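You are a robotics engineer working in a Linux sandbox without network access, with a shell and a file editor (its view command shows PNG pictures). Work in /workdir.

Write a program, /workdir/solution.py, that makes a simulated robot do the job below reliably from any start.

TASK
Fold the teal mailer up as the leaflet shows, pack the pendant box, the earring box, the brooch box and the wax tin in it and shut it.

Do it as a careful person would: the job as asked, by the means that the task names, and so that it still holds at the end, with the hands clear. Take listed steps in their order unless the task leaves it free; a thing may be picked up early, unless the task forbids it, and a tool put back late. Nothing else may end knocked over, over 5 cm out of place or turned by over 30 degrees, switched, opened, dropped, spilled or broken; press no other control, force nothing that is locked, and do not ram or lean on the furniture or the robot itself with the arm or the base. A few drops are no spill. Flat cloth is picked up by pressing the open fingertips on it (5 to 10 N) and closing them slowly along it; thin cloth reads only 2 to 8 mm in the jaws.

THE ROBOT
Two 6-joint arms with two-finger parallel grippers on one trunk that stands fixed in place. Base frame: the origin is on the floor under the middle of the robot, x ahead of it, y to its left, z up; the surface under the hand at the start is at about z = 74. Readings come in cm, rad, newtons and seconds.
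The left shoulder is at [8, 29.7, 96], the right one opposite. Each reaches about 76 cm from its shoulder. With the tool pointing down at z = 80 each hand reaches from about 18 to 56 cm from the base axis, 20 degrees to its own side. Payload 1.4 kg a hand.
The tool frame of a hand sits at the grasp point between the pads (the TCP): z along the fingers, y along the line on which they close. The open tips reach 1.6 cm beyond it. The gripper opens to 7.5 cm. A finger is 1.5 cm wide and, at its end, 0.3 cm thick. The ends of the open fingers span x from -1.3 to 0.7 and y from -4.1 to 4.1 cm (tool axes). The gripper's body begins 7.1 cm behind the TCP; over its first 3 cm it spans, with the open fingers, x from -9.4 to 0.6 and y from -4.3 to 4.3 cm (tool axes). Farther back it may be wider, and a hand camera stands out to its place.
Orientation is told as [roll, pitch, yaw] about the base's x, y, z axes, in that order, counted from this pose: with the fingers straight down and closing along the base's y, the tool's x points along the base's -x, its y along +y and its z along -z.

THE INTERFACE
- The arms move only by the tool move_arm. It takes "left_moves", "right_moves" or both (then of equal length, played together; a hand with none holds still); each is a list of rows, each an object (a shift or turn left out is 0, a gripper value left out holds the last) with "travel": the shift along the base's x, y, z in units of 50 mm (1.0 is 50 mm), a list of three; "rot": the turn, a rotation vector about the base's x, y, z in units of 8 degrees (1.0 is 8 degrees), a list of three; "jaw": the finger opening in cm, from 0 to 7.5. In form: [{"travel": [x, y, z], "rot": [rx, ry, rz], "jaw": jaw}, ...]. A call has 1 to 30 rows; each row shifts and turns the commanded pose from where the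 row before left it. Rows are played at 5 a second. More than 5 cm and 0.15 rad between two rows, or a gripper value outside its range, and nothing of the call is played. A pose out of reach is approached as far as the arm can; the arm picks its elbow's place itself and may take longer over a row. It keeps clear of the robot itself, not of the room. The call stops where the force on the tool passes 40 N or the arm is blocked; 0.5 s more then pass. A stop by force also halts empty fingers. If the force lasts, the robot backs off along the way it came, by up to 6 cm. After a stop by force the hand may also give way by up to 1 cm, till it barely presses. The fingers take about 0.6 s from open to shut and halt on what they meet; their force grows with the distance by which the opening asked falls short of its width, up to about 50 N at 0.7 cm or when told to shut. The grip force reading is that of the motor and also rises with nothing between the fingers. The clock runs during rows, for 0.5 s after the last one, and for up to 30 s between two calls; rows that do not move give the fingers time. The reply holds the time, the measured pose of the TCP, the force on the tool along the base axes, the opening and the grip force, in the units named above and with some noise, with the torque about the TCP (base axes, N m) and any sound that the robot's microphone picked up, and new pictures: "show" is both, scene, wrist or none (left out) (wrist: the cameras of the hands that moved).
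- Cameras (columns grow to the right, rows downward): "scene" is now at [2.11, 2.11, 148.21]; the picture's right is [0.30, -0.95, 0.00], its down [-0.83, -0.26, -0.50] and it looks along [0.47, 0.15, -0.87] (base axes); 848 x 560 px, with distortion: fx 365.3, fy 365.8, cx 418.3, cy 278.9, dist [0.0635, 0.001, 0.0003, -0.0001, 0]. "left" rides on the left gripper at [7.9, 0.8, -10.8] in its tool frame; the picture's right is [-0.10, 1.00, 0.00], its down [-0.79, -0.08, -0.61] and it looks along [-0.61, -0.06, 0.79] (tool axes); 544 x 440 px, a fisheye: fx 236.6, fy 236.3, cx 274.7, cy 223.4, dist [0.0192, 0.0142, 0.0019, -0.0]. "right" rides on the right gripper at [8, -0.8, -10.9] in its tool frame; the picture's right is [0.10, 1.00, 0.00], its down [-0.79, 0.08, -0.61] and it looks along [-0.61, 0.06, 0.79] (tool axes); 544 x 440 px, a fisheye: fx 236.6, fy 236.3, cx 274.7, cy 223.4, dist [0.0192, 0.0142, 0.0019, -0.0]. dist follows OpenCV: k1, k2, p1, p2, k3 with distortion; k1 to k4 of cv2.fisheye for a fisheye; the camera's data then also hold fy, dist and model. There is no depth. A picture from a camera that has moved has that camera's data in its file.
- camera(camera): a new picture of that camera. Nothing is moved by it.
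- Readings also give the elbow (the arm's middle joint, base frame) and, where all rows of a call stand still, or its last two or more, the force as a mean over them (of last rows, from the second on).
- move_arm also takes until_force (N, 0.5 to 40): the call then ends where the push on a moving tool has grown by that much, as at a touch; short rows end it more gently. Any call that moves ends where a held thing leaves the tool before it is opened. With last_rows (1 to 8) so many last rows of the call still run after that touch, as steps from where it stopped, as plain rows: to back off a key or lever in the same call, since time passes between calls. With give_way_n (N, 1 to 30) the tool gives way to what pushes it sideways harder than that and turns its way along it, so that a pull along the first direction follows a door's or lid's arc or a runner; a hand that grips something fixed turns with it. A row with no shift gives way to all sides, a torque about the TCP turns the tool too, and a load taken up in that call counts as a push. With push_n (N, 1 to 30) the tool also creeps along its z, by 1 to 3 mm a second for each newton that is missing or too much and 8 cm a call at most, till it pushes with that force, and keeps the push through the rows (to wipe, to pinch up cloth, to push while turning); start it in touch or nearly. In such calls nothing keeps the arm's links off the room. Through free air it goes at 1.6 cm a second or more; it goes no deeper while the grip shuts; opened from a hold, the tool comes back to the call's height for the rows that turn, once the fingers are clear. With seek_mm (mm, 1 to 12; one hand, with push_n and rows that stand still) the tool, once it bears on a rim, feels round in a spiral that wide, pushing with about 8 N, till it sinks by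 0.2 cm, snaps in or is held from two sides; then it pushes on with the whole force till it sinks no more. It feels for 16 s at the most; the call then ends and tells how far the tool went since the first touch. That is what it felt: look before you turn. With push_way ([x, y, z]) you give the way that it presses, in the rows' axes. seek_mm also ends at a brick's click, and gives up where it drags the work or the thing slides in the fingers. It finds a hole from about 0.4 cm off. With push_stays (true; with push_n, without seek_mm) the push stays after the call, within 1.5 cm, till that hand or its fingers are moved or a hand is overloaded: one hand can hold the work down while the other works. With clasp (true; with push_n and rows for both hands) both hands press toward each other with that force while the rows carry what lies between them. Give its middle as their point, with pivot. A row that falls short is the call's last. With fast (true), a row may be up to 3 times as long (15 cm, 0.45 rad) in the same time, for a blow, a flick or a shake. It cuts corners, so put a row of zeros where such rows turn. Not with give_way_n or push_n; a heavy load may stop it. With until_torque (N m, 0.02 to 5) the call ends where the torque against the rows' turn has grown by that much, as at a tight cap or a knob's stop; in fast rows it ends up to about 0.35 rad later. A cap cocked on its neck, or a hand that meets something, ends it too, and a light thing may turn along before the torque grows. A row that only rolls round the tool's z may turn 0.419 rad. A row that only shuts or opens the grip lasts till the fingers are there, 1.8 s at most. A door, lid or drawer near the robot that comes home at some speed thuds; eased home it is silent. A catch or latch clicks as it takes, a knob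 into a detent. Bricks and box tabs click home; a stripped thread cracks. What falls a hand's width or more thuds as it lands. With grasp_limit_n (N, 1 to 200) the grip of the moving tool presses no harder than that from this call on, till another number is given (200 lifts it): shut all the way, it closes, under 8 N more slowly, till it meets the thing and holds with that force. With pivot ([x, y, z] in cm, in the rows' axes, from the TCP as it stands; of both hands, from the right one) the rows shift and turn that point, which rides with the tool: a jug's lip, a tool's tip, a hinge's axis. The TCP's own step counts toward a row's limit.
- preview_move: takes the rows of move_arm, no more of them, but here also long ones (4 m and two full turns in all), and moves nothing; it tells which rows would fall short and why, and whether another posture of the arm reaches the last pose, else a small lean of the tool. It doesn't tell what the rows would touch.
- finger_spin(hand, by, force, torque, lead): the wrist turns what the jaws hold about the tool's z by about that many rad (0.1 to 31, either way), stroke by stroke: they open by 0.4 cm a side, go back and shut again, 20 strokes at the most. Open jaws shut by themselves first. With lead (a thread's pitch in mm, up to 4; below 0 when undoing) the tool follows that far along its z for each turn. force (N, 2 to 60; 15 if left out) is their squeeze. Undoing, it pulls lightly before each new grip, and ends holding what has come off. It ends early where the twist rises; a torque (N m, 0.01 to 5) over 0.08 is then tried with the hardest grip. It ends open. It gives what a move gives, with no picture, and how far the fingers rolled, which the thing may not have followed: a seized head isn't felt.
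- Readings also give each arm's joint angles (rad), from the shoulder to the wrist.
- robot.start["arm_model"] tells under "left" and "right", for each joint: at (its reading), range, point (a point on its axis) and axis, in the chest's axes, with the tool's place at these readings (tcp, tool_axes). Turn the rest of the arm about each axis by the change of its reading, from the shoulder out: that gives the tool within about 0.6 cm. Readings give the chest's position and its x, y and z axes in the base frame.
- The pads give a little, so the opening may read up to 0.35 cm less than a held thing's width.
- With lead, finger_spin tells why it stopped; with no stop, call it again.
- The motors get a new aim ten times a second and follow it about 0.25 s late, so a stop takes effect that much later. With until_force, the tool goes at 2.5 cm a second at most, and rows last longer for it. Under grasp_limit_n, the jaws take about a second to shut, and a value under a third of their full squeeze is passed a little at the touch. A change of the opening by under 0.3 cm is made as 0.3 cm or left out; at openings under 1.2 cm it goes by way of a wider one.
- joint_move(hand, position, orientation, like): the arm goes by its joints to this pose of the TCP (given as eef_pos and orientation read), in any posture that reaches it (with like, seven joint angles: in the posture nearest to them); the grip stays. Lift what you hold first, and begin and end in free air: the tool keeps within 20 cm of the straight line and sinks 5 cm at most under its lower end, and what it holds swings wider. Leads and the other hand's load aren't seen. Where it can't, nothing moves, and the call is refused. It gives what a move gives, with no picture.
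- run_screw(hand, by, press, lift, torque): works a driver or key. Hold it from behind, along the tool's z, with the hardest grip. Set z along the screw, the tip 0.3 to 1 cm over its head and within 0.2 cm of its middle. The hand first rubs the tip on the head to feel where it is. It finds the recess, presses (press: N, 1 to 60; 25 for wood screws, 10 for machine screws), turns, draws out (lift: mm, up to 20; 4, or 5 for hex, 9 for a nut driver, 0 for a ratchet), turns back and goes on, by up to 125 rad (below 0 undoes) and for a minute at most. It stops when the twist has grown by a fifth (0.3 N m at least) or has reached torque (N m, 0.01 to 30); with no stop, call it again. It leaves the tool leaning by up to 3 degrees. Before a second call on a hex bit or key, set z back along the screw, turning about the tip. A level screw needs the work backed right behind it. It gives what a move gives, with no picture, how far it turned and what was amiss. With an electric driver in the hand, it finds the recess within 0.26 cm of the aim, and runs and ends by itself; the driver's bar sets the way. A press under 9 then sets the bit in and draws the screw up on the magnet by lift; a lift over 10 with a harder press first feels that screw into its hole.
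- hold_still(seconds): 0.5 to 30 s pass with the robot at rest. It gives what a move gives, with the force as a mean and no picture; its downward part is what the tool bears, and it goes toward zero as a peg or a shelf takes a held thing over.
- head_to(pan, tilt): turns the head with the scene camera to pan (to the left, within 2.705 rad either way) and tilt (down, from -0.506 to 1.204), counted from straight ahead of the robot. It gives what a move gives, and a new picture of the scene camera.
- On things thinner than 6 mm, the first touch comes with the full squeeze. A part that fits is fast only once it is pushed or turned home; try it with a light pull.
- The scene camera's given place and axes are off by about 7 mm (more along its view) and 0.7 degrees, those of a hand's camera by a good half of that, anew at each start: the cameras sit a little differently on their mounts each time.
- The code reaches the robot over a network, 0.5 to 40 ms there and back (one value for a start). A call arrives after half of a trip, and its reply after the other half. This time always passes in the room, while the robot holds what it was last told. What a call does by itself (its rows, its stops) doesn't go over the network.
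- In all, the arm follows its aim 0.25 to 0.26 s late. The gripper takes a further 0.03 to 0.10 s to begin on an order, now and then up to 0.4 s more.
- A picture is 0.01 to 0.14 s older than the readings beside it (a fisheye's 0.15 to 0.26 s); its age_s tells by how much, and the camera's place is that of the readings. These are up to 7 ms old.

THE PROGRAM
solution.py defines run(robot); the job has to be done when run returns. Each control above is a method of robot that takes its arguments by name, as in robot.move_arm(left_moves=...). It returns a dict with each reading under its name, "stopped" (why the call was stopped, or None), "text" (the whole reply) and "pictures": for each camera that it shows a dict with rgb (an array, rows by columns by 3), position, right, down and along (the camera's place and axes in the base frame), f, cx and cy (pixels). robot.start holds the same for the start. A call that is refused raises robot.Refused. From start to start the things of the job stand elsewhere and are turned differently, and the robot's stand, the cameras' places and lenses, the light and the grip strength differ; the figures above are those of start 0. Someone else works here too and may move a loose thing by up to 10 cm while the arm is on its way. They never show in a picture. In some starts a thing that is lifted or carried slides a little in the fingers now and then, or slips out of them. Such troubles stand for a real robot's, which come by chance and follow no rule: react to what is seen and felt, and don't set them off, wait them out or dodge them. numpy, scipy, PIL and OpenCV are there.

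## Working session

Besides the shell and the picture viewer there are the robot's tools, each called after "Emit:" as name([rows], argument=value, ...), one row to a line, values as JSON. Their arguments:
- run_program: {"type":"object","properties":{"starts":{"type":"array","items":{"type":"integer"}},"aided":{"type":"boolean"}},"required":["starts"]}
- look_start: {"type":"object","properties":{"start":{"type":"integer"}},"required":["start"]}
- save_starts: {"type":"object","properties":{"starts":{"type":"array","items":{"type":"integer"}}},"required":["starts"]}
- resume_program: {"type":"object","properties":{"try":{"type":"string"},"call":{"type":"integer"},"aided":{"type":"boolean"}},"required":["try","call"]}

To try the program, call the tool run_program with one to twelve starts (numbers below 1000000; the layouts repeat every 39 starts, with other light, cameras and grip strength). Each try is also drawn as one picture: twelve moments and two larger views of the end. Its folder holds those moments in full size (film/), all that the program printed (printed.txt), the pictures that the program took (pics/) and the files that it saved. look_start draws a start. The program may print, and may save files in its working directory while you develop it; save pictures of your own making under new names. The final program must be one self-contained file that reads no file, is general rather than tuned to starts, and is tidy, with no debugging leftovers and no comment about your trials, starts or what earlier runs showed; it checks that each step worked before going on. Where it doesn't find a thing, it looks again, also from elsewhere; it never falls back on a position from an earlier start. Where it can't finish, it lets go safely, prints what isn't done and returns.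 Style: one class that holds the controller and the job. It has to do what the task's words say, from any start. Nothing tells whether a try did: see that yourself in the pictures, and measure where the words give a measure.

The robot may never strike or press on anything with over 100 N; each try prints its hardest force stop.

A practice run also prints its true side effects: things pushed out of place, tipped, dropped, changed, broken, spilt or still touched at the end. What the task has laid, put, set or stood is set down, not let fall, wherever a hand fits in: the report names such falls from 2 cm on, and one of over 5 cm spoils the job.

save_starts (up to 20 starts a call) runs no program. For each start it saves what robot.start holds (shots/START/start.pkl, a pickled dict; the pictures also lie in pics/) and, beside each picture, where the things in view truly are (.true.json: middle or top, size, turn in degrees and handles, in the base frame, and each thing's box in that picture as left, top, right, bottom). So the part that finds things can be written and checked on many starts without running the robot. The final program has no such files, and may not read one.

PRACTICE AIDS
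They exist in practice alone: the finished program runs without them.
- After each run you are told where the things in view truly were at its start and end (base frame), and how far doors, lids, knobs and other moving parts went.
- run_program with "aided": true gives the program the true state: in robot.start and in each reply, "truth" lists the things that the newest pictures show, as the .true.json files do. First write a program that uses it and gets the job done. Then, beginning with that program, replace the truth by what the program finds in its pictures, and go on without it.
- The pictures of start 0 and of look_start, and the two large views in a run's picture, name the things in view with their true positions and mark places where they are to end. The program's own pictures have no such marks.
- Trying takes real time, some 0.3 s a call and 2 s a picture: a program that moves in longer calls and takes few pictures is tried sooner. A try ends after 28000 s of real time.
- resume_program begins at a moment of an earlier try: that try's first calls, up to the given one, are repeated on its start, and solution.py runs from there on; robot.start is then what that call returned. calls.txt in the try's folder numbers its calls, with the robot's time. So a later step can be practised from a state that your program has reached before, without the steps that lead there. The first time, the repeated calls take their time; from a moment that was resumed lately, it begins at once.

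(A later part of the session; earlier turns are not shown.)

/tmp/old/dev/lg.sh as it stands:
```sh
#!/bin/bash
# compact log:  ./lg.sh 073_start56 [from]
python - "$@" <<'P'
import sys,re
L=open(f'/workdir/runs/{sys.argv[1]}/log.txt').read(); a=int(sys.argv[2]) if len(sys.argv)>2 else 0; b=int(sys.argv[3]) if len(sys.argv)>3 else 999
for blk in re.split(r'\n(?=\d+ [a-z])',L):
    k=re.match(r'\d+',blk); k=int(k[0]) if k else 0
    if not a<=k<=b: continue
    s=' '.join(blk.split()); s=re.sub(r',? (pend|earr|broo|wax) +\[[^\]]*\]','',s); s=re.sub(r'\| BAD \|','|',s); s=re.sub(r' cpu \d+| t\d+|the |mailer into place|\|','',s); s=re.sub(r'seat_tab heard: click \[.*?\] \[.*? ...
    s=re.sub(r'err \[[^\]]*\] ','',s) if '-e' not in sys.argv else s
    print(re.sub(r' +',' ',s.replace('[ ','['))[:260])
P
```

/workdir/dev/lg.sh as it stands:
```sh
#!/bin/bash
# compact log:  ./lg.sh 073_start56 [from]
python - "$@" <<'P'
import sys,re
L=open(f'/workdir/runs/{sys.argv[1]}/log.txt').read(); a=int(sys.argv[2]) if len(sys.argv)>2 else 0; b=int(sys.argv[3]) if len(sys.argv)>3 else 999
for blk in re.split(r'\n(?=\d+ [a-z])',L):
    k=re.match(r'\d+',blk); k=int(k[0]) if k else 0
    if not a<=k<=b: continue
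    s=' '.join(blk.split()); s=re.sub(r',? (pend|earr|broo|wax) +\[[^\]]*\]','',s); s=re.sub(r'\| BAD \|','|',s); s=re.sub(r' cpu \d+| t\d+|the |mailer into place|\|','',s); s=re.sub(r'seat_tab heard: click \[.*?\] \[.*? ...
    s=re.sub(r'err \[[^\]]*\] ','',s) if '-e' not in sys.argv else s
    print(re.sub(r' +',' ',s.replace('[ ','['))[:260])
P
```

```bash
cd /workdir/dev; cat p7_pack.py; ./lg.sh 108_start126 | sed -n '1,/prise/p' | cut -c1-330; ./lg.sh 108_start143 | grep -E '^[0-9]+ pack' | cut -c1-520
```

```text
    # ---- moving the things ----

    @staticmethod
    def span(name, turn):
        """A thing's width between jaws that head that far off its long side."""
        length, width, _ = THINGS[name]
        return length if abs(sin(turn)) > 0.7 else width

    @staticmethod
    def clasp(spot, grip, height, jaw=None):
        """The pose with the jaws across a thing at a spot, with that thing so far off the table.

        A grip is the hand's heading from the thing's long side, its pitch, and how far the fingertips stay before the middle.
        """
        turn, pitch, before = grip
        rot, origin = frame(np.add(spot, [0, 0, turn]))
        axes = rot @ lean(0, pitch)
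        return origin + rot @ [-before, 0, height + 0.4] - axes @ lowest(axes), axes, jaw, FREE

    def can_grip(self, hand, name, spot, grip, bend=0.55):
        obstacles = np.vstack([self.obstacles(name), self.raised(self.place)])
        return all(self.can_reach(hand, self.clasp(spot, grip, height, self.span(name, grip[0]) + 2), obstacles, 0.6, bend)
                   for height in (0, 3))

    def packing_grip(self, name, spot):
        """The hand and the grip with which a thing can go from a spot straight into its slot, or None."""
        hand = 'left' if spot[1] > 0 else 'right'
        for turn in np.array([0, -30, 30]) - spot[2] if name == 'wax tin' else (90, -90):
            grip = (turn, *SLOTS[name][2:])
            if cos(spot[2] + turn) > 0.5 and self.can_grip(hand, name, spot, grip):
                return hand, grip
        return None

    def elbow_room(self):
        """The outline of the table's part that the mailer and the hands still need."""
        goal = self.goal()
        way = wrap(goal - self.place)
        points = [card_points(self.angles, self.place + k * way) for k in np.linspace(0, 1, 6)]
        wide = 18 if all(map(self.stands, SIDE)) else 23
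        points += [grid(x + np.array([-8, 8]), y + np.array([-wide, wide])).reshape(-1, 3) for x, y, _ in (goal, BENCH)]
        return cv2.convexHull(np.vstack(points)[:, :2].astype(np.float32))

    def is_ready(self, name, spot, room, margin=3.0):
        """Whether a thing at a spot is out of the way, and handy for packing."""
        return (spot[0] < 55 and cv2.pointPolygonTest(room, tuple(map(float, spot[:2])), True) < -margin
                and self.packing_grip(name, spot) is not None)

    def free_spots(self, name, hand):
        """Spots on the hand's side where a thing would be ready, and would leave the others so; the handiest first."""
        room, was = self.elbow_room(), self.things[name]
        others = [other for other, spot in self.things.items() if other != name and self.is_ready(other, spot, room)]
        best = (BENCH[0] + 2.5 * SLOTS[name][0], 31)
        for x, y in sorted(product(range(28, 54, 2), range(27, 47, 2)), key=lambda point: np.hypot(*np.subtract(point, best))):
            spot = np.array([x, y * SIDE[hand], 90.0])
            if x > self.table[0] + 4.5 and all(np.hypot(*(spot - at)[:2]) > 8.5 for other, at in self.things.items() if other != name):
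                self.things[name] = spot
                fits = self.is_ready(name, spot, room, 5) and all(self.is_ready(other, self.things[other], room) for other in others)
                self.things[name] = was
                if fits:
                    yield spot

    def pick(self, hand, name, grip):
        """Looks at a thing from close by, takes it and lifts it a little."""
        was, width = self.things[name], self.span(name, grip[0])
        over = self.above(hand, *self.clasp(was, grip, 0)[:2], 8)[0]
        self.travel(hand, (*over[:2], min(7.5, width + 2.2), FREE), 8)
        self.wait(0.5)
        spot = self.find_thing(self.snap(hand), name, was, 3)
        if spot is None or np.hypot(*(spot - was)[:2]) > 1.5:
            if not self.is_doubted(was, 1):
                self.doubted.append(was)
                raise Trouble(f'the {name} is not where it was')
            spot = was.copy()
        spot[2] = was[2] if name == 'wax tin' else was[2] + (spot[2] - was[2] + 45) % 90 - 45
        self.follow(hand, [self.clasp(spot, grip, 3)], 1.5)
        self.follow(hand, [self.clasp(spot, grip, 0)], 0.8)
        self.follow(hand, [self.clasp(spot, grip, 0, 0)] * 6, grasp_limit_n=18)
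        if abs(self.reading[f'{hand}_finger_gap'] - width) > 0.7:
            raise Trouble(f'the jaws missed the {name}')
        self.load = hand, self.clasp(spot, grip, 0)
        self.follow(hand, [self.clasp(spot, grip, 3.3)])

    def set_down(self, hand, name, spot, grip, floor=0.0):
        self.follow(hand, [self.clasp(spot, grip, floor - 0.05)], 0.8)
        self.load, self.things[name] = None, spot
        jaw = self.reading[f'{hand}_finger_gap'] + 0.9
        self.follow(hand, [self.clasp(spot, grip, floor, jaw)] * 3 + [self.clasp(spot, grip, 3)], 1.2, grasp_limit_n=200)

    def is_open(self, start, goal):
        """Whether a thing can be carried low from one spot to another, past the mailer's walls."""
        walls = self.raised(self.place)
        gaps = cKDTree(walls[walls[:, 2] > TABLE + 2, :2]).query(np.linspace(start, goal, 20)[:, :2])[0]
        return gaps.min() > min(gaps[0], 7) - 0.3

    def ways_aside(self, name):
        """Hands and grips that can take a thing to a spot where it is ready for packing, and those spots."""
        spot = self.things[name]
        for hand in sorted(SIDE, key=lambda hand: -SIDE[hand] * spot[1]):
            away = spot[:2] - self.arm[hand]['point'][0][:2]
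            ahead = np.degrees(np.arctan2(away[1], away[0])) - spot[2]
            turns = (ahead + np.array([0, -30, 30, -60, 60, -90, 90]) if name == 'wax tin'
                     else sorted((0, 90, 180, 270), key=lambda turn: -cos(turn - ahead)))
            short = 0.3 if name == 'wax tin' else 1.2       # a round thing is squeezed out of jaws that stay short of its middle
            choices = product(((0.9, 0), (0.7, 0.75 * short), (0.5, short), (0.33, short)), (0, -10, 10, -20, 20), turns, (20, 30, 10, 38, 0, 44, 48, 51, -15, -30))
            grips = list(islice((grip for (bend, before), twist, turn, pitch in choices
                                 if self.can_grip(hand, name, spot, grip := (turn + twist, pitch, before), bend)), 6))
            goals = islice((goal for goal in self.free_spots(name, hand) if self.is_open(spot, goal)), 6)
            for goal, grip, swing in product(goals, grips, (0, -35, 35, 180, 145, 215)):
                goal = np.r_[goal[:2], swing - grip[0] if name == 'wax tin' else swing + 90]
                if (abs(wrap(goal[2] - spot[2])) < 140 and abs(wrap(goal[2] + grip[0])) < 95
                        and self.packing_grip(name, goal) and self.can_grip(hand, name, goal, grip)):
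                    yield name, hand, grip, goal

    def set_aside(self, name, hand, grip, goal):
        self.pick(hand, name, grip)
        self.follow(hand, [self.clasp(goal, grip, 3.3)], 2)
        self.set_down(hand, name, goal, grip)

    def pack(self, name):
        """Carries a thing over the side wall and sets it down in its slot."""
        if not self.packing_grip(name, self.things[name]):
            raise Trouble(f'no hand gets at the {name}')
        hand, grip = self.packing_grip(name, self.things[name])
        self.pick(hand, name, grip)
        u, v = SLOTS[name][:2]
        rot, origin = frame(self.place)
        gate, over, slot = (np.r_[(origin + rot @ [*point, 0])[:2], self.place[2] - grip[0]]
                            for point in ((-3, 20 * SIDE[hand]), (u - 0.6, v), (u, v)))
        self.follow(hand, [self.clasp(at, grip, height) for at, height in ((gate, 3.3), (gate, 8), (over, 8), (slot, 4))], 2)
        self.set_down(hand, name, slot, grip, CARD)
        self.follow(hand, [self.clasp(over, grip, 7), self.clasp(gate, grip, 7)], 2)
[54] P[46.6 -9.2 15.8] fit 0.005
1 lay things ready wrist brooch box was [71.2 -20. 140.5] got [71.5 -20.1 138.8] true [71.3 -19.4 139.8] TROUBLE jaws missed brooch box set_aside:1391 > pick:1355 [67] P[46.6 -9.2 15.9] fit 0.005
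2 lay things ready #1 wrist brooch box was [71.3 -20.1 137.8] got [71.6 -20.2 137.4] true [71.5 -19.6 138.8] TROUBLE jaws missed brooch box set_aside:1391 > pick:1355 [79] P[46.6 -9.2 15.9] fit 0.005
3 lay things ready #2 wrist brooch box was [71.3 -20.1 136.6] got [71.6 -20.3 137. ] true [71.5 -19.6 138.8] TROUBLE jaws missed brooch box set_aside:1391 > pick:1355 [91] P[46.6 -9.2 15.9] fit 0.005
4 lay things ready #3 wrist brooch box was [71.4 -20. 136.7] got [71.6 -20.2 136.1] true [71.5 -19.5 137.8] TROUBLE jaws missed brooch box set_aside:1391 > pick:1355 [103] P[46.6 -9.2 15.9] fit 0.005
5 lay things ready #4 wrist brooch box was [71.4 -20. 134.7] got [71.5 -20.1 141.7] true [71.5 -19.5 137.8] [118] P[46.6 -9.2 15.9] fit 0.006
6 lay things ready #5 wrist earring box was [65. -27.4 30.2] got [65.3 -27.4 30.6] true [65.3 -27. 28.8] [133] P[46.6 -9.2 15.9] fit 0.006
7 lay things ready #6 wrist wax tin was [68.3 12. 27.3] got [68.2 12.2 -75.3] true [67.7 12.4 108.8] [148] P[46.6 -9.2 15.9] fit 0.006
8 lay things ready #7 wrist pendant box was [65.1 29.2 103.2] got [64.9 29.3 101.9] true [64.3 29.5 -78.2] [163] P[46.6 -9.2 15.9] fit 0.006
9 push [171] P[44.6 -0.3 -0.7] fit 0.005
10 push #1 [178] P[42.6 0.9 -3.6] fit 0.004
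11 prise up a wing [191] P[42.7 1. -3.5] Lwing=14? fit 0.005
24 pack pendant box wrist pendant box was [47.9 31. 90.2] got [48. 31. 90.5] true [47.5 31.1 -89.1] [558] pack stopped in row 10 (left hand): held thing left tool; commanded pose is now measured one [-0.1, 0.2, -1.9] [0.5, -0.3, 0.6] TROUBLE a move was cut sho
26 pack pendant box #1 wrist pendant box was [47.9 30.9 89.6] got [47.9 30.9 89.8] true [47.5 31. -90.1] [588] pack stopped in row 15 (left hand): held thing left tool; commanded pose is now measured one [-0.1, -0.2, 0.1] [0.2, -1.5, -0.5] TROUBLE a move was c
28 pack pendant box #2 wrist pendant box was [47.9 31. 90.4] got [47.9 31. 90.2] true [47.5 31.1 -90.1] [625] P[42. -0.3 -0.3] LfrontE=87? BAD Rtop 100/93, Linner 90/85 fit 0.029
29 pack earring box wrist earring box was [48.3 -31.1 90. ] got [48. -31. 90.4] true [48.8 -30.7 -91.1] [641] P[42. -0.2 -0.1] BAD Rtop 100/93, Linner 90/85 fit 0.028
30 pack brooch box wrist brooch box was [38.3 -30.9 88.9] got [38. -30.8 91. ] true [38.9 -30.7 -90.1] [657] P[42. -0.2 -0.1] BAD Rtop 100/93, Linner 90/85 fit 0.027
31 pack wax tin wrist wax tin was [38.1 33.1 27.4] got [38. 33. 32.9] true [37.6 32.9 119.9] [665] pack stopped in row 5 (left hand): held thing left tool; commanded pose is now measured one [0.9, -0.1, -0.1] [0.1, -0.8, -0.6] TROUBLE a move was cut short (sto
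32 pack wax tin #1 wrist wax tin was [38.2 30.6 -79.3] got [38.2 30.6 -0. ] true [37.9 30.5 113.9] [687] P[42. -0.2 -0.1] BAD Rtop 100/93, Linner 90/85 fit 0.027
```

```bash
cd /workdir; ls; ls dev | head -80; tar czf bak/dev_108.tgz dev/*.py dev/*.sh; wc -l dev/job.py solution.py; tail -30 solution.py
```

```text
bak
dev
pics
runs
shots
solution.py
start0
v.png
alldry.py
cam.py
cover.py
d.sh
devtail.py
dry.py
e0.py
e1.py
e2.py
e3.py
e4.py
e5.py
e6.py
e7.py
e8.py
e9.py
ed.py
far.py
geo.py
hs.py
job.py
kin.py
layouts.pkl
lg.sh
lib0.py
mk.sh
mklay.py
mkm.py
mkr.sh
p1_head.py
p2_arm.py
p3_cal.py
p4_see.py
p5_move.py
p6_fold.py
p7_pack.py
p8_shut.py
p9_main.py
rec.py
rng.py
sheet.py
t1.py
t2.py
t3.py
t4.py
tr.sh
v1.py
v2.py
v3.py
v4.py
v9.py
vall.py
vf.py
vis0.py
vis1.py
vk.py
vp.py
vst.py
vt.py
  1612 dev/job.py
  1752 solution.py
  3364 total
            s.place=tp; s.angles={**(before['angles'] if s.trust==2 else s.angles),**tr}; s.things.update(things)
        elif err: raise err
        s.save(f's{s.k:02}')
        log(f'   [{s.robot.n}] t{s.reading["t"]:.0f} P{s.place.round(1)}'+o)
    def attempt(s,what,action):
        if s.stop_at and (s.k>=s.stop_at if isinstance(s.stop_at,int) else s.stop_at in what): raise Trouble('stop here')
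        s.k+=1; log(f'{s.k} {what}'+f' #{s.tries[what]}'*(s.tries[what]>0))
        def act():
            try: action()
            except Trouble as e:
                log('  TROUBLE',str(e)[:110],' > '.join(f'{x.name}:{x.lineno}' for x in traceback.extract_tb(e.__traceback__)[2:5])); raise
        s.trace=1+any(k in what for k in s.traced); Job.attempt(s,what,act)
    def play(s,paths,**o):
        try: Job.play(s,paths,**o)
        finally:
            if s.trace and s.place is not None: s.note(next(iter(paths)))

def guarded(f):
    def run(robot):
        try: f(robot)
        except Trouble as e:
            tb=traceback.extract_tb(e.__traceback__); print('TROUBLE',str(e)[:90],' > '.join(f'{x.name}:{x.lineno}' for x in tb[1:]))
    return run
def run(robot):
    M={'108_start134/s15': [-0.129, -0.007, 0.0, 1.953, 1.182, 1.539, -0.138, -0.173, -0.01, 0.0, 1.963, 1.246, 1.574, -0.105, 0.4537], '108_start149/s11': [-0.145, -0.003, 0.0, 1.941, 1.162, 1.55, -0.119, -0.178, -0.007, 0.0, 1.951, 1.199, 1.553, -0.169, 0.37339999999999995], '108_start145/s13': [-0.136, -0.021, 0.0, 1.963, 1.126, 1.569, -0.162, -0.15, -0.014, 0.0, 1.946, 1.173, 1.555, -0.143, 0.424]}
    x=np.r_[robot.start['left_joint angles'],robot.start['right_joint angles'],robot.start['t']/1000]
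    name=min(M,key=lambda k:np.abs(x-M[k])[-1]*100+np.abs(x-M[k]).sum()); print(name)
    j=Dev(robot,name); j.trust=0; j.traced=(); j.traced=('front wall',); j.stop_at=j.k+1; j.run()

run=guarded(run)
```

```bash
cd /workdir/dev; cat p1_head.py p2_arm.py
```

```text
"""Folds the teal mailer up, packs the four things in it and shuts it.

Lengths are in cm and angles in degrees, joint angles in rad. The mailer's frame has its origin
on the table under the middle of the floor panel, u toward the lid and v to the left. Strokes
are written for the left hand and mirrored for the right one.
"""
import re
from collections import Counter
from contextlib import suppress
from itertools import islice, product

import cv2
import numpy as np
from scipy.optimize import least_squares
from scipy.spatial import cKDTree
from scipy.spatial.transform import Rotation

TABLE = 74.0
CARD = 0.3
SIDE = {'left': 1, 'right': -1}
OTHER = {'left': 'right', 'right': 'left'}
JOINTS = [0, 1, 3, 4, 5, 6]
DOWN = np.diag([-1.0, 1.0, -1.0])       # the tool's axes with the fingers straight down
TIP = np.array([0.2, 0.0, 1.6])         # between the fingertips, in the tool's frame
FREE = np.zeros(6)                      # a push: force, and torque about the TCP
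STIFFNESS = np.array([15000, 25000, 14000, 1400, 1400, 670])     # of the joints, in N cm per rad
PLATE = np.array(list(product((10.5, 13.5, 16.5), range(-40, 41, 2), (78, 81.5, 84, 87))))      # the robot's own front

# The mailer's left half: name -> (parent, hinge runs along, hinge's place, outline when flat).
CUT = {
    'floor': (None, None, 0, [(-5.15, 8.83), (5.15, 8.83)]),
    'front': ('floor', 'v', -5.15, [(-9.4, 0), (-9.55, 0.55), (-9.95, 0.95), (-10.5, 1.1), (-10.5, 8.5), (-5.15, 8.5)]),
    'back': ('floor', 'v', 5.15, [(5.15, 8.5), (10.47, 8.5)]),
    'lid': ('back', 'v', 10.47, [(10.47, 7.72), (20.43, 7.72)]),
    'tuck': ('lid', 'v', 20.43, [(20.43, 7.27), (23.2, 7.27), (24.1, 7.0), (24.8, 6.3), (25.1, 5.3)]),
    'front ear': ('front', 'u', 8.5, [(-10.37, 8.5), (-10.13, 10.85), (-8.7, 13.2), (-5.8, 13.2), (-5.5, 12.9), (-5.5, 8.5)]),
    'back ear': ('back', 'u', 8.5, [(5.5, 8.5), (5.5, 12.9), (5.8, 13.2), (8.7, 13.2), (10.13, 10.85), (10.37, 8.5)]),
    'outer': ('floor', 'u', 8.83, [(-5.28, 8.83), (-5.28, 14.14), (5.28, 14.14), (5.28, 8.83)]),
    'top': ('outer', 'u', 14.14, [(-4.97, 14.14), (-4.93, 14.81), (4.93, 14.81), (4.97, 14.14)]),
    'inner': ('top', 'u', 14.81, [(-4.93, 14.81), (-4.63, 19.97), (4.63, 19.97), (4.93, 14.81)]),
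    'wing': ('lid', 'u', 7.72, [(10.7, 7.72), (10.75, 8.4), (11.5, 9.4), (12.3, 10.3), (13.1, 11.05), (14.1, 11.7),
                                (15.2, 12.13), (18.3, 12.13), (19.85, 7.72)]),
}

THINGS = {'pendant box': (5.6, 4.0, 1.8), 'earring box': (4.0, 3.6, 1.8), 'brooch box': (4.8, 3.6, 1.8), 'wax tin': (3.8, 3.8, 1.7)}
WOOD = np.array([135, 108, 64])         # pictures are balanced to give the table this colour
HUES = {'pendant box': (-0.055, 0.09, -0.87), 'earring box': (0.135, -0.01, -0.08), 'brooch box': (0.02, -0.04, 0.2),
        'wax tin': (0.255, -0.06, -0.37)}
# Where the things go, in their order: u, v, the hand's pitch, and how far before the thing's middle the fingertips are.
SLOTS = {'pendant box': (2.45, 2.7, 43, 0.6), 'earring box': (2.45, -3.5, 43, 0.6),
         'brooch box': (-1.8, 3.0, 27, 0.1), 'wax tin': (-1.8, -3.3, 27, 0.1)}
BENCH = np.array([42.0, 0.0, 0.0])      # the place where both hands reach all round the mailer


class Trouble(Exception):
    """A step did not work and cannot be mended."""


def spin(vector):
    """The rotation matrix of a rotation vector in rad."""
    angle = np.linalg.norm(vector)
    if angle < 1e-12:
        return np.eye(3)
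    x, y, z = np.asarray(vector) / angle
    k = np.array([[0, -z, y], [z, 0, -x], [-y, x, 0]])
    return np.eye(3) + np.sin(angle) * k + (1 - np.cos(angle)) * k @ k


def rx(a):
    return spin([np.radians(a), 0, 0])


def ry(a):
    return spin([0, np.radians(a), 0])


def rz(a):
    return spin([0, 0, np.radians(a)])


def cos(a):
    return np.cos(np.radians(a))


def sin(a):
    return np.sin(np.radians(a))


def wrap(a):
    return (a + 180) % 360 - 180


def turn_between(start, end):
    return Rotation.from_matrix(end @ start.T).as_rotvec()


def upright(matrix):
    """The rotation nearest to a matrix of rounded figures."""
    u, _, vt = np.linalg.svd(matrix)
    return u @ vt


def lean(out=0, ahead=0, turn=0):
    """The left hand's axes: turned about its fingers, then with the wrist toward the robot, then outward."""
    return rx(-out) @ ry(-ahead) @ rz(turn) @ DOWN


def lowest(axes, y=0):
    """The lowest point of a fingertip in the tool's frame, for the left hand with these axes."""
    return TIP - np.array([0.5, 0.15, 0]) * np.clip(10 * axes[2], -1, 1) + [0, y, 0]


def make_panels():
    """All panels: name -> (parent, point on the hinge, axis that folds it up, anticlockwise outline)."""
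    panels = {}
    for name, (parent, along, place, half) in CUT.items():
        half = np.array(half, float)
        if along == 'u':
            shapes = {f'{hand} {name}': (parent if parent in panels else f'{hand} {parent}', [0, s * place, CARD / 2],
                                         [s, 0, 0], half * [1, s]) for hand, s in SIDE.items()}
        else:
            whole = np.vstack([half, (half[half[:, 1] > 0] * [1, -1])[::-1]])
            shapes = {name: (parent, [place, 0, CARD / 2], [0, -np.sign(place), 0], whole)}
        for key, (parent, point, axis, outline) in shapes.items():
            if cv2.contourArea(outline.astype(np.float32), oriented=True) < 0:
                outline = outline[::-1]
            panels[key] = (parent, np.array(point, float), np.array(axis, float), outline)
    return panels


def make_edges():
    """Short pieces of the card's cut edges and creases: panel, middle when flat, half run, outward normal, whether cut."""
    panels, points, runs = [], [], []
    for number, (_, _, _, outline) in enumerate(PANELS.values()):
        for a, b in zip(outline, np.roll(outline, -1, 0)):
            count = max(1, int(np.linalg.norm(b - a) / 0.5))
            for k in range(count):
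                panels.append(number)
                points.append([*(a + (b - a) * (k + 0.5) / count), 0])
                runs.append([*((b - a) / count / 2), 0])
    normals = np.cross(runs, [0, 0, 1]) / np.linalg.norm(runs, axis=1)[:, None]
    return np.array(panels), np.array(points), np.array(runs), normals, panel_at(points + 0.5 * normals) < 0


def make_plan():
    """The flat card as a map with a pixel for each mm, which holds the panels' numbers."""
    plan = np.full((600, 600), -1, np.int16)
    for number, (_, _, _, outline) in enumerate(PANELS.values()):
        cv2.fillPoly(plan, [np.round(10 * outline + 300).astype(np.int32)], number)
    return plan


def panel_at(points):
    u, v = np.moveaxis(np.clip(10 * points[..., :2] + 300.5, 0, 599).astype(int), -1, 0)
    return PLAN[v, u]


PANELS = make_panels()
CREASES = list(PANELS)[1:]
PLAN = make_plan()
EDGE_PANEL, EDGE_POINT, EDGE_RUN, EDGE_NORMAL, EDGE_CUT = make_edges()


def fold(angles):
    """Every panel's rotation and shift from its flat place, for the given crease angles."""
    poses = {None: (np.eye(3), np.zeros(3))}
    for name, (parent, point, axis, _) in PANELS.items():
        rot, shift = poses[parent]
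        turn = spin(axis * np.radians(angles.get(name, 0)))
        poses[name] = (rot @ turn, shift + rot @ (point - turn @ point))
    return poses


def frame(place):
    """Rotation and origin of a frame on the table, given as x, y and turn."""
    return rz(place[2]), np.array([place[0], place[1], TABLE])


def project(picture, points, eye=None):
    """Pixels of points in the base frame, seen from eye (place and axes) or from the picture's own."""
    place, axes = eye or picture['eye']
    local = (np.asarray(points, float) - place) @ axes
    x, y, z = local[..., 0], local[..., 1], local[..., 2]
    k = picture['dist']
    if picture['model'] == 'fisheye':
        r = np.hypot(x, y)
        t = np.arctan2(r, z)
        scale = t * (1 + t**2 * (k[0] + t**2 * (k[1] + t**2 * (k[2] + t**2 * k[3])))) / np.maximum(r, 1e-9)
        a, b = x * scale, y * scale
    else:
        x, y = x / z, y / z
        r2 = x * x + y * y
        scale = 1 + r2 * (k[0] + r2 * (k[1] + r2 * k[4]))
        a = x * scale + 2 * k[2] * x * y + k[3] * (r2 + 2 * x * x)
        b = y * scale + k[2] * (r2 + 2 * y * y) + 2 * k[3] * x * y
    return np.stack([picture['cx'] + picture['f'] * a, picture['cy'] + picture['fy'] * b], -1)


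def sample(image, pixels):
    pixels = pixels.astype(np.float32)
    return cv2.remap(image, pixels[..., 0], pixels[..., 1], cv2.INTER_LINEAR)


def hues(colours, blur):
    """Redness, blueness and brightness of balanced colours."""
    r, g, b = cv2.split(cv2.GaussianBlur(colours, (0, 0), blur))
    total = r + g + b + 25
    return (r - g) / total, (b - g) / total, np.log(total / np.float32(WOOD.sum() + 25))


def grid(xs, ys, height=0.0):
    """Points that high over the table, a row for each x."""
    return np.stack(np.meshgrid(xs, ys, [TABLE + height], indexing='ij'), -1)[:, :, 0]


def window(pixels, picture, margin):
    """The rows and columns of a picture round some pixels."""
    size = picture['rgb'].shape[1::-1]
    low = np.clip(pixels.reshape(-1, 2).min(0) - margin, 0, np.subtract(size, 4)).astype(int)
    high = np.clip(pixels.reshape(-1, 2).max(0) + margin, low + 4, size).astype(int)
    return slice(low[1], high[1]), slice(low[0], high[0])


def paint(part, shapes, streaks=()):
    """Paints shapes into a part of a picture and dark streaks over them, as softly as a camera sees them."""
    rows, columns = part
    size = (columns.stop - columns.start, rows.stop - rows.start)
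    canvas = np.zeros((3 * size[1], 3 * size[0]), np.uint8)
    for outlines, value in [(shape[None], 255) for shape in shapes] + [(streaks, 0)] * (len(streaks) > 0):
        cv2.fillPoly(canvas, ((outlines - [columns.start, rows.start]) * 48 + 16.5).astype(np.int32), value, shift=4)
    return cv2.GaussianBlur(cv2.resize(canvas, size, interpolation=cv2.INTER_AREA) / np.float32(255), (0, 0), 1.0)


def refine(misfit, x, steps, scales=(3, 2, 1, 1)):
    """Least squares for a misfit that is rough on a fine scale. Gives the best figures and their cost."""
    miss = misfit(x)
    for scale in scales:
        slopes = np.stack([misfit(x + step) - misfit(x - step) for step in np.diag(scale * steps / 2)], 1)
        shift = np.clip(np.linalg.lstsq(slopes, -miss, rcond=None)[0], -5, 5) * scale * steps
        x, miss = min([(x, miss)] + [(x + k * shift, misfit(x + k * shift)) for k in (0.4, 1, 2)],
                      key=lambda trial: trial[1] @ trial[1])
    return x, miss @ miss


def outline(name, spot, height):
    """The corners of a thing at a spot (x, y and turn), that high over the table."""
    length, width, _ = THINGS[name]
    corners = ([(0.47 * cos(a), 0.47 * sin(a), 0) for a in range(0, 360, 20)] if length == width
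               else [(0.5, 0.5, 0), (-0.5, 0.5, 0), (-0.5, -0.5, 0), (0.5, -0.5, 0)])
    rot, origin = frame(spot)
    return (np.array(corners) * [length, width, 0]) @ rot.T + origin + [0, 0, height]


def lay_out(angles, place):
    """The rotations and shifts that take the flat panels to where they are in the base frame."""
    rot, origin = frame(place)
    rots, shifts = zip(*list(fold(angles).values())[1:])
    return rot @ np.array(rots), np.array(shifts) @ rot.T + origin


def card_points(angles, place):
    """The points along all the card's edges in the base frame."""
    rots, shifts = lay_out(angles, place)
    return np.einsum('nij,nj->ni', rots[EDGE_PANEL], EDGE_POINT + [0, 0, CARD / 2]) + shifts[EDGE_PANEL]


def draw_card(picture, part, rots, shifts, offset=0):
    """The mailer as it would look in a part of a picture: its faces are teal, its cut edges are not."""
    rot, shift = rots[EDGE_PANEL], shifts[EDGE_PANEL]
    corners = np.stack([EDGE_POINT + k * EDGE_RUN + [0, 0, z] for k, z in ((-1, 0), (1, 0), (1, CARD), (-1, CARD))], 1)
    corners = corners @ rot.transpose(0, 2, 1) + shift[:, None]
    pixels = project(picture, corners) + offset
    faces = [pixels[EDGE_PANEL == number, k] for number in range(len(PANELS)) for k in (0, 3)]
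    eye, middle, normal = picture['eye'][0], corners.mean(1), np.einsum('nij,nj->ni', rot, EDGE_NORMAL)
    shown = EDGE_CUT & (((eye - middle) * normal).sum(1) > 0)
    start, end = ((points - shifts[:, None]) @ rots - [0, 0, CARD / 2] for points in ((middle + 0.1 * normal)[shown], eye))
    through = start[..., 2:] / (start[..., 2:] - end[..., 2:])
    shown[shown] = ~((through[..., 0] > 0) & (through[..., 0] < 1)
                     & (panel_at(start + through * (end - start)) == np.arange(len(PANELS))[:, None])).any(0)
    return paint(part, faces, pixels[shown])


def grazes(pose, points, margin):
    """Whether a hand in this pose comes that near to any of the points."""
    x, y, z = ((points - pose[0]) @ pose[1]).T
    depth = TIP[2] - z
    wide = np.where(depth > 7, 4.5, (pose[2] or 0) / 2 + 0.25 + 0.25 * depth)
    hand = ((depth > -margin) & (depth < 26) & (x < 0.7 + margin) & (np.abs(y) < wide + margin)
            & (-x < np.minimum(0.3 + 1.2 * depth, 9.5) + margin))
    camera = np.linalg.norm([x - 8, y, z + 11], axis=0) < 2.5 + margin
    return (hand | camera | (np.linalg.norm([x + 4.4, y, z + 20], axis=0) < 8.5 + margin)).any()


class Job:
    def __init__(self, robot):
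        self.robot = robot
        self.reading = robot.start
        self.arm = {hand: self.arm_model(hand) for hand in SIDE}
        self.flaws = {hand: np.zeros(15) for hand in SIDE}      # joint zeros, shoulder shift, camera mount
        self.scene_flaws = np.zeros(6)
        self.aim, self.joints, self.push = {}, {}, {}
        for hand in SIDE:
            self.take_aim(hand)
        self.adrift = set()                                     # the hands whose aim is not well known since a stop
        self.mover = 'left'                                     # the hand that moved last
        self.gripping = dict.fromkeys(SIDE, False)
        self.clicks = 0                                         # how many have been heard
        self.tries = Counter()                                  # step -> how often it was begun
        self.round = 0                                          # how often the present step was tried before
        self.place = None                                       # the mailer's x, y and turn
        self.angles = dict.fromkeys(CREASES, 0.0)
        self.things = {}                                        # name -> x, y and turn
        self.load = None                                        # the hand that carries a thing, and where it took it
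        self.doubted = []                                       # spots just pushed at, or where a close look missed a thing
        self.boxed = self.packed = False                        # all four walls stand; all the things are in
        self.prised = None                                      # the side whose wing has been bent up
        self.pressed = set()                                    # the sides whose tab has been pressed home
        self.table = None                                       # its near edge, right end and left end
        self.leaflet = np.zeros((0, 3))                         # points along its foot
        self.offsets = np.zeros(4)                              # of the parked hands' pictures, in pixels
        self.backdrop = {}                                      # camera -> where it sees teal that is not the mailer

    # ---- the arms ----

    def arm_model(self, hand):
        start = self.robot.start
        model = start['arm_model'][hand]
        chest, axes = np.array(start['chest position']), np.array(start['chest axes']).T
        axis = np.array(model['axis'])[JOINTS] @ axes.T
        return {'at': np.array(model['at'])[JOINTS], 'range': np.array(model['range'])[JOINTS],
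                'point': np.array(model['point'])[JOINTS] @ axes.T + chest,
                'axis': axis / np.linalg.norm(axis, axis=1)[:, None],
                'tcp': axes @ model['tcp'] + chest, 'tool': upright(axes @ np.array(model['tool_axes']).T)}

    def forward(self, hand, q):
        """The TCP, the tool's axes and each joint's point and axis at these joint angles."""
        arm = self.arm[hand]
        rot, shift, points, axes = np.eye(3), np.zeros(3), [], []
        for point, axis, angle in zip(arm['point'], arm['axis'], q - arm['at']):
            points.append(rot @ point + shift)
            axes.append(rot @ axis)
            turn = spin(axis * angle)
            rot, shift = rot @ turn, shift + rot @ (point - turn @ point)
        return rot @ arm['tcp'] + shift, rot @ arm['tool'], np.array(points), np.array(axes)

    def inverse(self, hand, tcp, rot, seed=None):
        """The joint readings that truly give this pose, and how far they stay from the joints' ends."""
        arm, flaws = self.arm[hand], self.flaws[hand]
        zeros, tcp = np.radians(flaws[:6]), tcp - flaws[6:9]
        if seed is None:
            away = tcp - arm['point'][0]
            q = np.array([np.arctan2(away[1], away[0]) * arm['axis'][0][2], 0.9, 1.5, 0.6, 1.57, 0])
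            x = self.forward(hand, q)[1].T @ rot[:, 0]
            q[5] = np.arctan2(x[1], x[0]) * np.sign(arm['axis'][5] @ arm['tool'][:, 2])
        else:
            q = seed + zeros
        for _ in range(40):
            at, axes_at, points, axes = self.forward(hand, q)
            miss = np.r_[tcp - at, 20 * turn_between(axes_at, rot)]
            if np.linalg.norm(miss) < 0.005:
                break
            jacobian = np.vstack([np.cross(axes, at - points).T, 20 * axes.T])
            step = np.linalg.solve(jacobian.T @ jacobian + 0.3 * np.eye(6), jacobian.T @ miss)
            q = q + step * min(1, 0.5 / np.abs(step).max())
        q = q - zeros
        spare = min((q - arm['range'][:, 0]).min(), (arm['range'][:, 1] - q).min())
        return q, spare if np.linalg.norm(miss) < 0.05 else -1.0

    def read_joints(self, hand):
        return np.array(self.reading[f'{hand}_joint angles'])[JOINTS]

    def read_pose(self, hand):
        rot = Rotation.from_euler('xyz', self.reading[f'{hand}_orientation']).as_matrix() @ DOWN
        return np.array(self.reading[f'{hand}_eef_pos'], float), rot

    def true_pose(self, hand, q, flaws=None):
        flaws = self.flaws[hand] if flaws is None else flaws
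        tcp, rot, _, _ = self.forward(hand, q + np.radians(flaws[:6]))
        return tcp + flaws[6:9], rot

    def take_aim(self, hand):
        """After a stop, the arm is aimed at where it stands."""
        self.aim[hand], self.joints[hand], self.push[hand] = self.read_pose(hand), self.read_joints(hand), FREE

    def hand_pose(self, hand):
        """The TCP and the tool's axes as they truly are now."""
        q = self.read_joints(hand)
        tcp, rot = self.true_pose(hand, q)
        return tcp + self.read_pose(hand)[0] - self.forward(hand, q)[0], rot

    def play(self, paths, **options):
        """Plays lists of (joint angles, jaw, push), one for each hand that moves.

        The joints are springs, so a push is made by aiming them beyond their angles by its torque.
        """
        length = max(len(path) for path in paths.values())
        self.mover = next(iter(paths))
        if 'grasp_limit_n' in options:
            self.gripping[self.mover] = options['grasp_limit_n'] < 200
        for first in range(0, length, 30):
            moves, before = {}, (dict(self.aim), dict(self.joints), dict(self.push))
            for hand, path in paths.items():
                rows = moves[f'{hand}_moves'] = []
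                for k in range(first, min(first + 30, length)):
                    q, jaw, push = path[min(k, len(path) - 1)]
                    tcp, rot, points, axes = self.forward(hand, q)
                    torques = np.cross(axes, tcp - points) @ push[:3] + axes @ push[3:]
                    tcp, rot = self.forward(hand, q + torques / STIFFNESS)[:2]
                    rows.append({'travel': ((tcp - self.aim[hand][0]) / 5).tolist(),
                                 'rot': (np.degrees(turn_between(self.aim[hand][1], rot)) / 8).tolist()})
                    if jaw is not None:
                        rows[-1]['jaw'] = float(jaw)
                    self.aim[hand], self.joints[hand], self.push[hand] = (tcp, rot), q, push
            try:
                self.reading = self.robot.move_arm(**moves, **options)
            except self.robot.Refused as refusal:
                self.aim, self.joints, self.push = before
                raise Trouble(f'a move was refused ({refusal})') from None
            self.clicks += 'heard: click' in self.reading['text']
            stopped = self.reading['stopped']
            if stopped or 'out of reach' in self.reading['text']:
                self.adrift.update(SIDE if stopped else paths)
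            if stopped and 'left the tool' in stopped and self.load:
                self.load = None
            elif stopped and 'left the tool' in stopped:
                # Only card has slid between the fingers: press again, and go on from that row.
                first += int(re.search(r'row (\d+)', stopped)[1])
                for hand in SIDE:
                    path = paths.get(hand, [(self.joints[hand], None, self.push[hand])])
                    q, jaw, push = path[min(first, len(path)) - 1]
                    paths[hand] = [(q, jaw, k * push) for k in (0, 0.25, 0.5, 0.75, 1)] + path[first:]
                    self.aim[hand] = self.read_pose(hand)
                return self.play(paths)
            if stopped or 'out of reach' in self.reading['text']:
                for hand in SIDE if stopped else paths:
                    self.take_aim(hand)
                raise Trouble(f'a move was cut short ({stopped or "out of reach"})')

    def line(self, hand, poses, step, start=None):
        """A path along straight lines through poses (TCP, axes, jaw, push), step cm a row."""
        q, _, push = start or (self.joints[hand], None, self.push[hand])
        tcp, rot = self.true_pose(hand, q)
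        path = []
        for goal, axes, jaw, force in poses:
            turn = turn_between(rot, axes)
            begin, end = tcp + rot @ TIP, goal + axes @ TIP
            count = int(max(1, np.ceil(np.linalg.norm(end - begin) / step - 0.01),
                            np.ceil(np.linalg.norm(turn) / 0.12 + np.linalg.norm((force - push)[:3]) / 4)))
            for k in np.arange(1, count + 1) / count:
                now = spin(turn * k) @ rot
                q, spare = self.inverse(hand, begin + (end - begin) * k - now @ TIP, now, q)
                if spare < 0:
                    raise Trouble(f'the {hand} hand cannot reach {np.round(end)}')
                path.append((q, jaw, push + (force - push) * k))
            tcp, rot, push = goal, axes, force
        return path

    def swing(self, hand, start, goal, height, jaw):
        """A path by the joints from one set of angles to another, with the fingertips kept that far over the table."""
        fine = [self.forward(hand, start + (goal - start) * k)[:2] for k in np.linspace(0, 1, 11)]
        count = 1 + int(10 * max(max(np.linalg.norm(b[0] - a[0]) / 3.5, np.linalg.norm(turn_between(a[1], b[1])) / 0.135)
                                 for a, b in zip(fine, fine[1:])))
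        path = []
        for k in np.arange(1, count + 1) / count:
            q = start + (goal - start) * k
            tcp, rot = self.true_pose(hand, q)
            sag = TABLE + height - (tcp + rot @ TIP)[2]
            if sag > 0.3:
                raised, spare = self.inverse(hand, tcp + [0, 0, sag], rot, q)
                q = raised if spare > 0 else q
            path.append((q, jaw, FREE))
        return path

    def to_base(self, hand, point, axes, jaw=None, force=(0, 0, 0), finger=TIP, place=None):
        """The pose that puts a point of the hand at a point of the mailer's frame, mirrored for the right hand."""
        mirror = np.diag([1.0, SIDE[hand], 1.0])
        rot, origin = frame(self.place if place is None else place)
        axes = rot @ mirror @ axes @ mirror
        arm, force = axes @ mirror @ finger, rot @ mirror @ force
        return origin + rot @ mirror @ point - arm, axes, jaw, np.r_[force, np.cross(arm, force)]

    def where(self, hand, finger=TIP):
        """Where a point of the hand is in the mailer's frame, mirrored for the right hand."""
        mirror = np.diag([1.0, SIDE[hand], 1.0])
        rot, origin = frame(self.place)
        tcp, axes = self.hand_pose(hand)
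        return mirror @ rot.T @ (tcp + axes @ mirror @ finger - origin)

    def follow(self, hand, poses, step=1.0, **options):
        self.play({hand: self.line(hand, poses, step)}, **options)

    def stroke(self, hand, stops, step=1.0, finger=TIP, **options):
        """Moves through stops (point, axes, and if need be jaw and force) of the mailer's frame."""
        self.follow(hand, [self.to_base(hand, *stop, finger=finger) for stop in stops], step, **options)

    def above(self, hand, tcp, rot, height):
        """The pose over this one with the fingertips that high, drawn toward the shoulder as far as its reach asks."""
        up = max(0, TABLE + height - (tcp + rot @ TIP)[2])
        home = (self.arm[hand]['point'][0] - tcp) * [1, 1, 0]
        for back in (0, 1, 2, 3.5, 5, 7, 10):
            over = tcp + [0, 0, up] + back * home / np.linalg.norm(home)
            q, spare = self.inverse(hand, over, rot)
            if spare > 0.02:
                return (over, rot, None, FREE), q
        raise Trouble(f'the {hand} hand cannot reach over {np.round(tcp)}')

    def travel(self, hand, pose, height=8.0):
        """Eases off, goes up to a free height, over to a pose and down to it."""
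        here = self.true_pose(hand, self.joints[hand])
        eased = [(*here, None, FREE)] if self.push[hand].any() else []
        path = self.line(hand, eased + [self.above(hand, *here, height)[0]], 2.5)
        path += self.swing(hand, path[-1][0], self.above(hand, *pose[:2], height)[1], height, pose[2])
        path += self.line(hand, [pose], 2.0, path[-1])
        self.play({hand: path})

    def reach(self, hand, point, axes, jaw=0, height=8.0, finger=TIP):
        self.travel(hand, self.to_base(hand, point, axes, jaw, finger=finger), height)

    def bear(self, hand, pressing, force):
        """Touches down gently and presses until the arm reads that force. Gives the push that does it."""
        push = force / 3
        self.follow(hand, [pressing(k * push) for k in (0, 0.3, 0.6, 0.6, 1)], 0.3)
        push += np.clip((force - self.reading[f'{hand}_force'][2]) / 1.3, -push, 0.6 * force)
        self.follow(hand, [pressing(push)])
        return push

    def hold_down(self, hand, u, v, axes, force, height=4.0):
        """Pins the card to the table with the shut fingertips."""
        finger = lowest(axes)
        self.reach(hand, [u, v, 1.2], axes, 0, height, finger)
        self.bear(hand, lambda push: self.to_base(hand, [u, v, CARD + 0.05], axes, 0, [0, 0, -push], finger), force)

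    def ease(self, hand, share):
        """Keeps only that share of a hand's push."""
        self.play({hand: [(self.joints[hand], None, share * self.push[hand])] * 2})

    def let_go(self, hand, jaw):
        """Opens the jaws where they are, at least that far, and eases off."""
        jaw = np.clip(self.reading[f'{hand}_finger_gap'] + 0.8, jaw, 7.5)
        for _ in range(3):
            with suppress(Trouble):                         # a wrist that is bent by its load may be told that it falls short
                return self.play({hand: [(self.joints[hand], jaw, k * self.push[hand]) for k in (1, 0.7, 0.3, 0)]}, grasp_limit_n=200)
        raise Trouble(f'the {hand} hand cannot let go')

    def park(self, hand):
        """Takes a hand out of the way, to its own side."""
        tcp = np.array([28, 34 * SIDE[hand], TABLE + 21])
        if self.gripping[hand]:
            self.let_go(hand, 3 if self.boxed else 7.5)     # a wall that springs open would wedge itself in narrow jaws
        if np.linalg.norm(self.true_pose(hand, self.joints[hand])[0] - tcp) > 0.1:
            self.travel(hand, (tcp, DOWN, 0, FREE), 12)
        if hand in self.adrift:                             # in free air, a hand stands where it is aimed
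            self.aim[hand] = self.read_pose(hand)
            self.adrift.remove(hand)

    def make_way(self, hand):
        """Leans a hand away from the other one."""
        tcp, rot = self.true_pose(hand, self.joints[hand])
        leaned = rx(-15 * SIDE[hand]) @ rot
        self.follow(hand, [(tcp + (rot - leaned) @ TIP + [0, 0, 0.5], leaned, None, FREE)])

    def wait(self, seconds):
        self.reading = self.robot.hold_still(seconds=seconds)
```

Emit:
resume_program(try="108_start134", call=206, aided=true)

```text
start 134: the program ran to its end; ended at 498 s after 33 calls; force stops 0; side effects: none; picture: runs/109_start134/film.png
truly, at the start (base frame, cm): teal mailer middle [28.9, 11.1, 74.1], turned -119.0 degrees; pendant box middle [22.5, 32.2, 74.9], turned 115.0 degrees; teal mailer inside top [29.2, 10.9, 74.3], turned -119.0 degrees; earring box middle [42.9, -29.2, 74.9], turned -37.0 degrees; brooch box middle [32.9, -21.6, 74.9], turned 106.0 degrees; wax tin middle [29.9, 33.5, 74.8], turned -177.0 degrees; teal mailer left outer wall middle [34.4, 21.2, 74.1], turned to -0.0 degrees (shut 90.0, open 0.0); teal mailer left wall top middle [35.8, 23.9, 74.1], turned to -0.0 degrees (shut 90.0, open 0.0); teal mailer right back ear middle [30.5, -1.9, 74.1], turned to 0.0 degrees (shut 90.0, open 0.0); teal mailer left front ear middle [27.3, 24.2, 74.1], turned to -0.0 degrees (shut 90.0, open 0.0); teal mailer left inner wall middle [37.2, 26.4, 74.1], turned to -0.0 degrees (shut 90.0, open 0.0); teal mailer right lid wing middle [37.9, -4.7, 74.1], turned to 0.0 degrees (shut 90.0, open 0.0); teal mailer left back ear middle [40.7, 16.9, 74.1], turned to 0.0 degrees (shut 90.0, open 0.0); teal mailer right wall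 top middle [22.0, -1.6, 74.1], turned to -0.0 degrees (shut 90.0, open 0.0); teal mailer right outer wall middle [23.4, 1.0, 74.1], turned to -0.0 degrees (shut 90.0, open 0.0); teal mailer right inner wall middle [20.6, -4.1, 74.1], turned to -0.0 degrees (shut 90.0, open 0.0)
truly, at the end (base frame, cm): teal mailer middle [43.7, -0.6, 74.1], turned -99.0 degrees; pendant box middle [48.4, 29.5, 74.9], turned -118.0 degrees; teal mailer inside top [44.1, -0.7, 74.3], turned -99.0 degrees; earring box middle [42.9, -29.2, 74.9], turned -37.0 degrees; brooch box middle [34.9, -31.9, 74.9], turned 88.0 degrees; wax tin middle [40.7, 33.9, 74.8], turned 173.0 degrees; teal mailer right inner wall middle [41.0, -17.8, 74.2], turned to 0.1 degrees (shut 90.0, open 0.0); teal mailer left front ear middle [38.1, 11.1, 75.4], turned to 1.1 degrees (shut 90.0, open 0.0); teal mailer left inner wall middle [46.3, 16.6, 74.2], turned to -0.0 degrees (shut 90.0, open 0.0); teal mailer right wall top middle [41.5, -14.9, 74.2], turned to -0.0 degrees (shut 90.0, open 0.0); teal mailer right front ear middle [34.8, -10.1, 75.4], turned to 0.0 degrees (shut 90.0, open 0.0); teal mailer left wall top middle [45.9, 13.7, 74.2], turned to 0.3 degrees (shut 90.0, open 0.0); teal mailer right outer wall middle [41.9, -12.0, 74.2], turned to 0.3 degrees (shut 90.0, open 0.0); teal mailer right lid wing middle [49.8, -11.2, 84.2], turned to 15.4 degrees (shut 90.0, open 0.0); teal mailer left outer wall middle [45.4, 10.8, 74.2], turned to 0.0 degrees (shut 90.0, open 0.0); teal mailer right back ear middle [47.9, -12.1, 76.5], turned to -1.1 degrees (shut 90.0, open 0.0)
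truly, parts that move: teal mailer left outer wall turns from 90 (shut) to 0 (open) degrees: -0 at the start, -0 to 0.1 on the way, 0 at the end; teal mailer left wall top turns from 90 (shut) to 0 (open) degrees: -0 at the start, -0 to 0.4 on the way, 0.3 at the end; teal mailer right back ear turns from 90 (shut) to 0 (open) degrees: 0 at the start, -1.1 to 0.3 on the way, -1.1 at the end; teal mailer left front ear turns from 90 (shut) to 0 (open) degrees: -0 at the start, -0 to 1.4 on the way, 1.1 at the end; teal mailer left inner wall turns from 90 (shut) to 0 (open) degrees: -0 at the start, -0 to -0 on the way, -0 at the end; teal mailer right lid wing turns from 90 (shut) to 0 (open) degrees: 0 at the start, 0 to 34.5 on the way, 15.4 at the end; teal mailer left back ear turns from 90 (shut) to 0 (open) degrees: 0 at the start, -7.3 to 0 on the way, -1.1 at the end; teal mailer right wall top turns from 90 (shut) to 0 (open) degrees: -0 at the start, -0.1 to -0 on the way, -0 at the end
108_start134/s15
Not done: push the mailer into place, and all that follows it (stop here).
```

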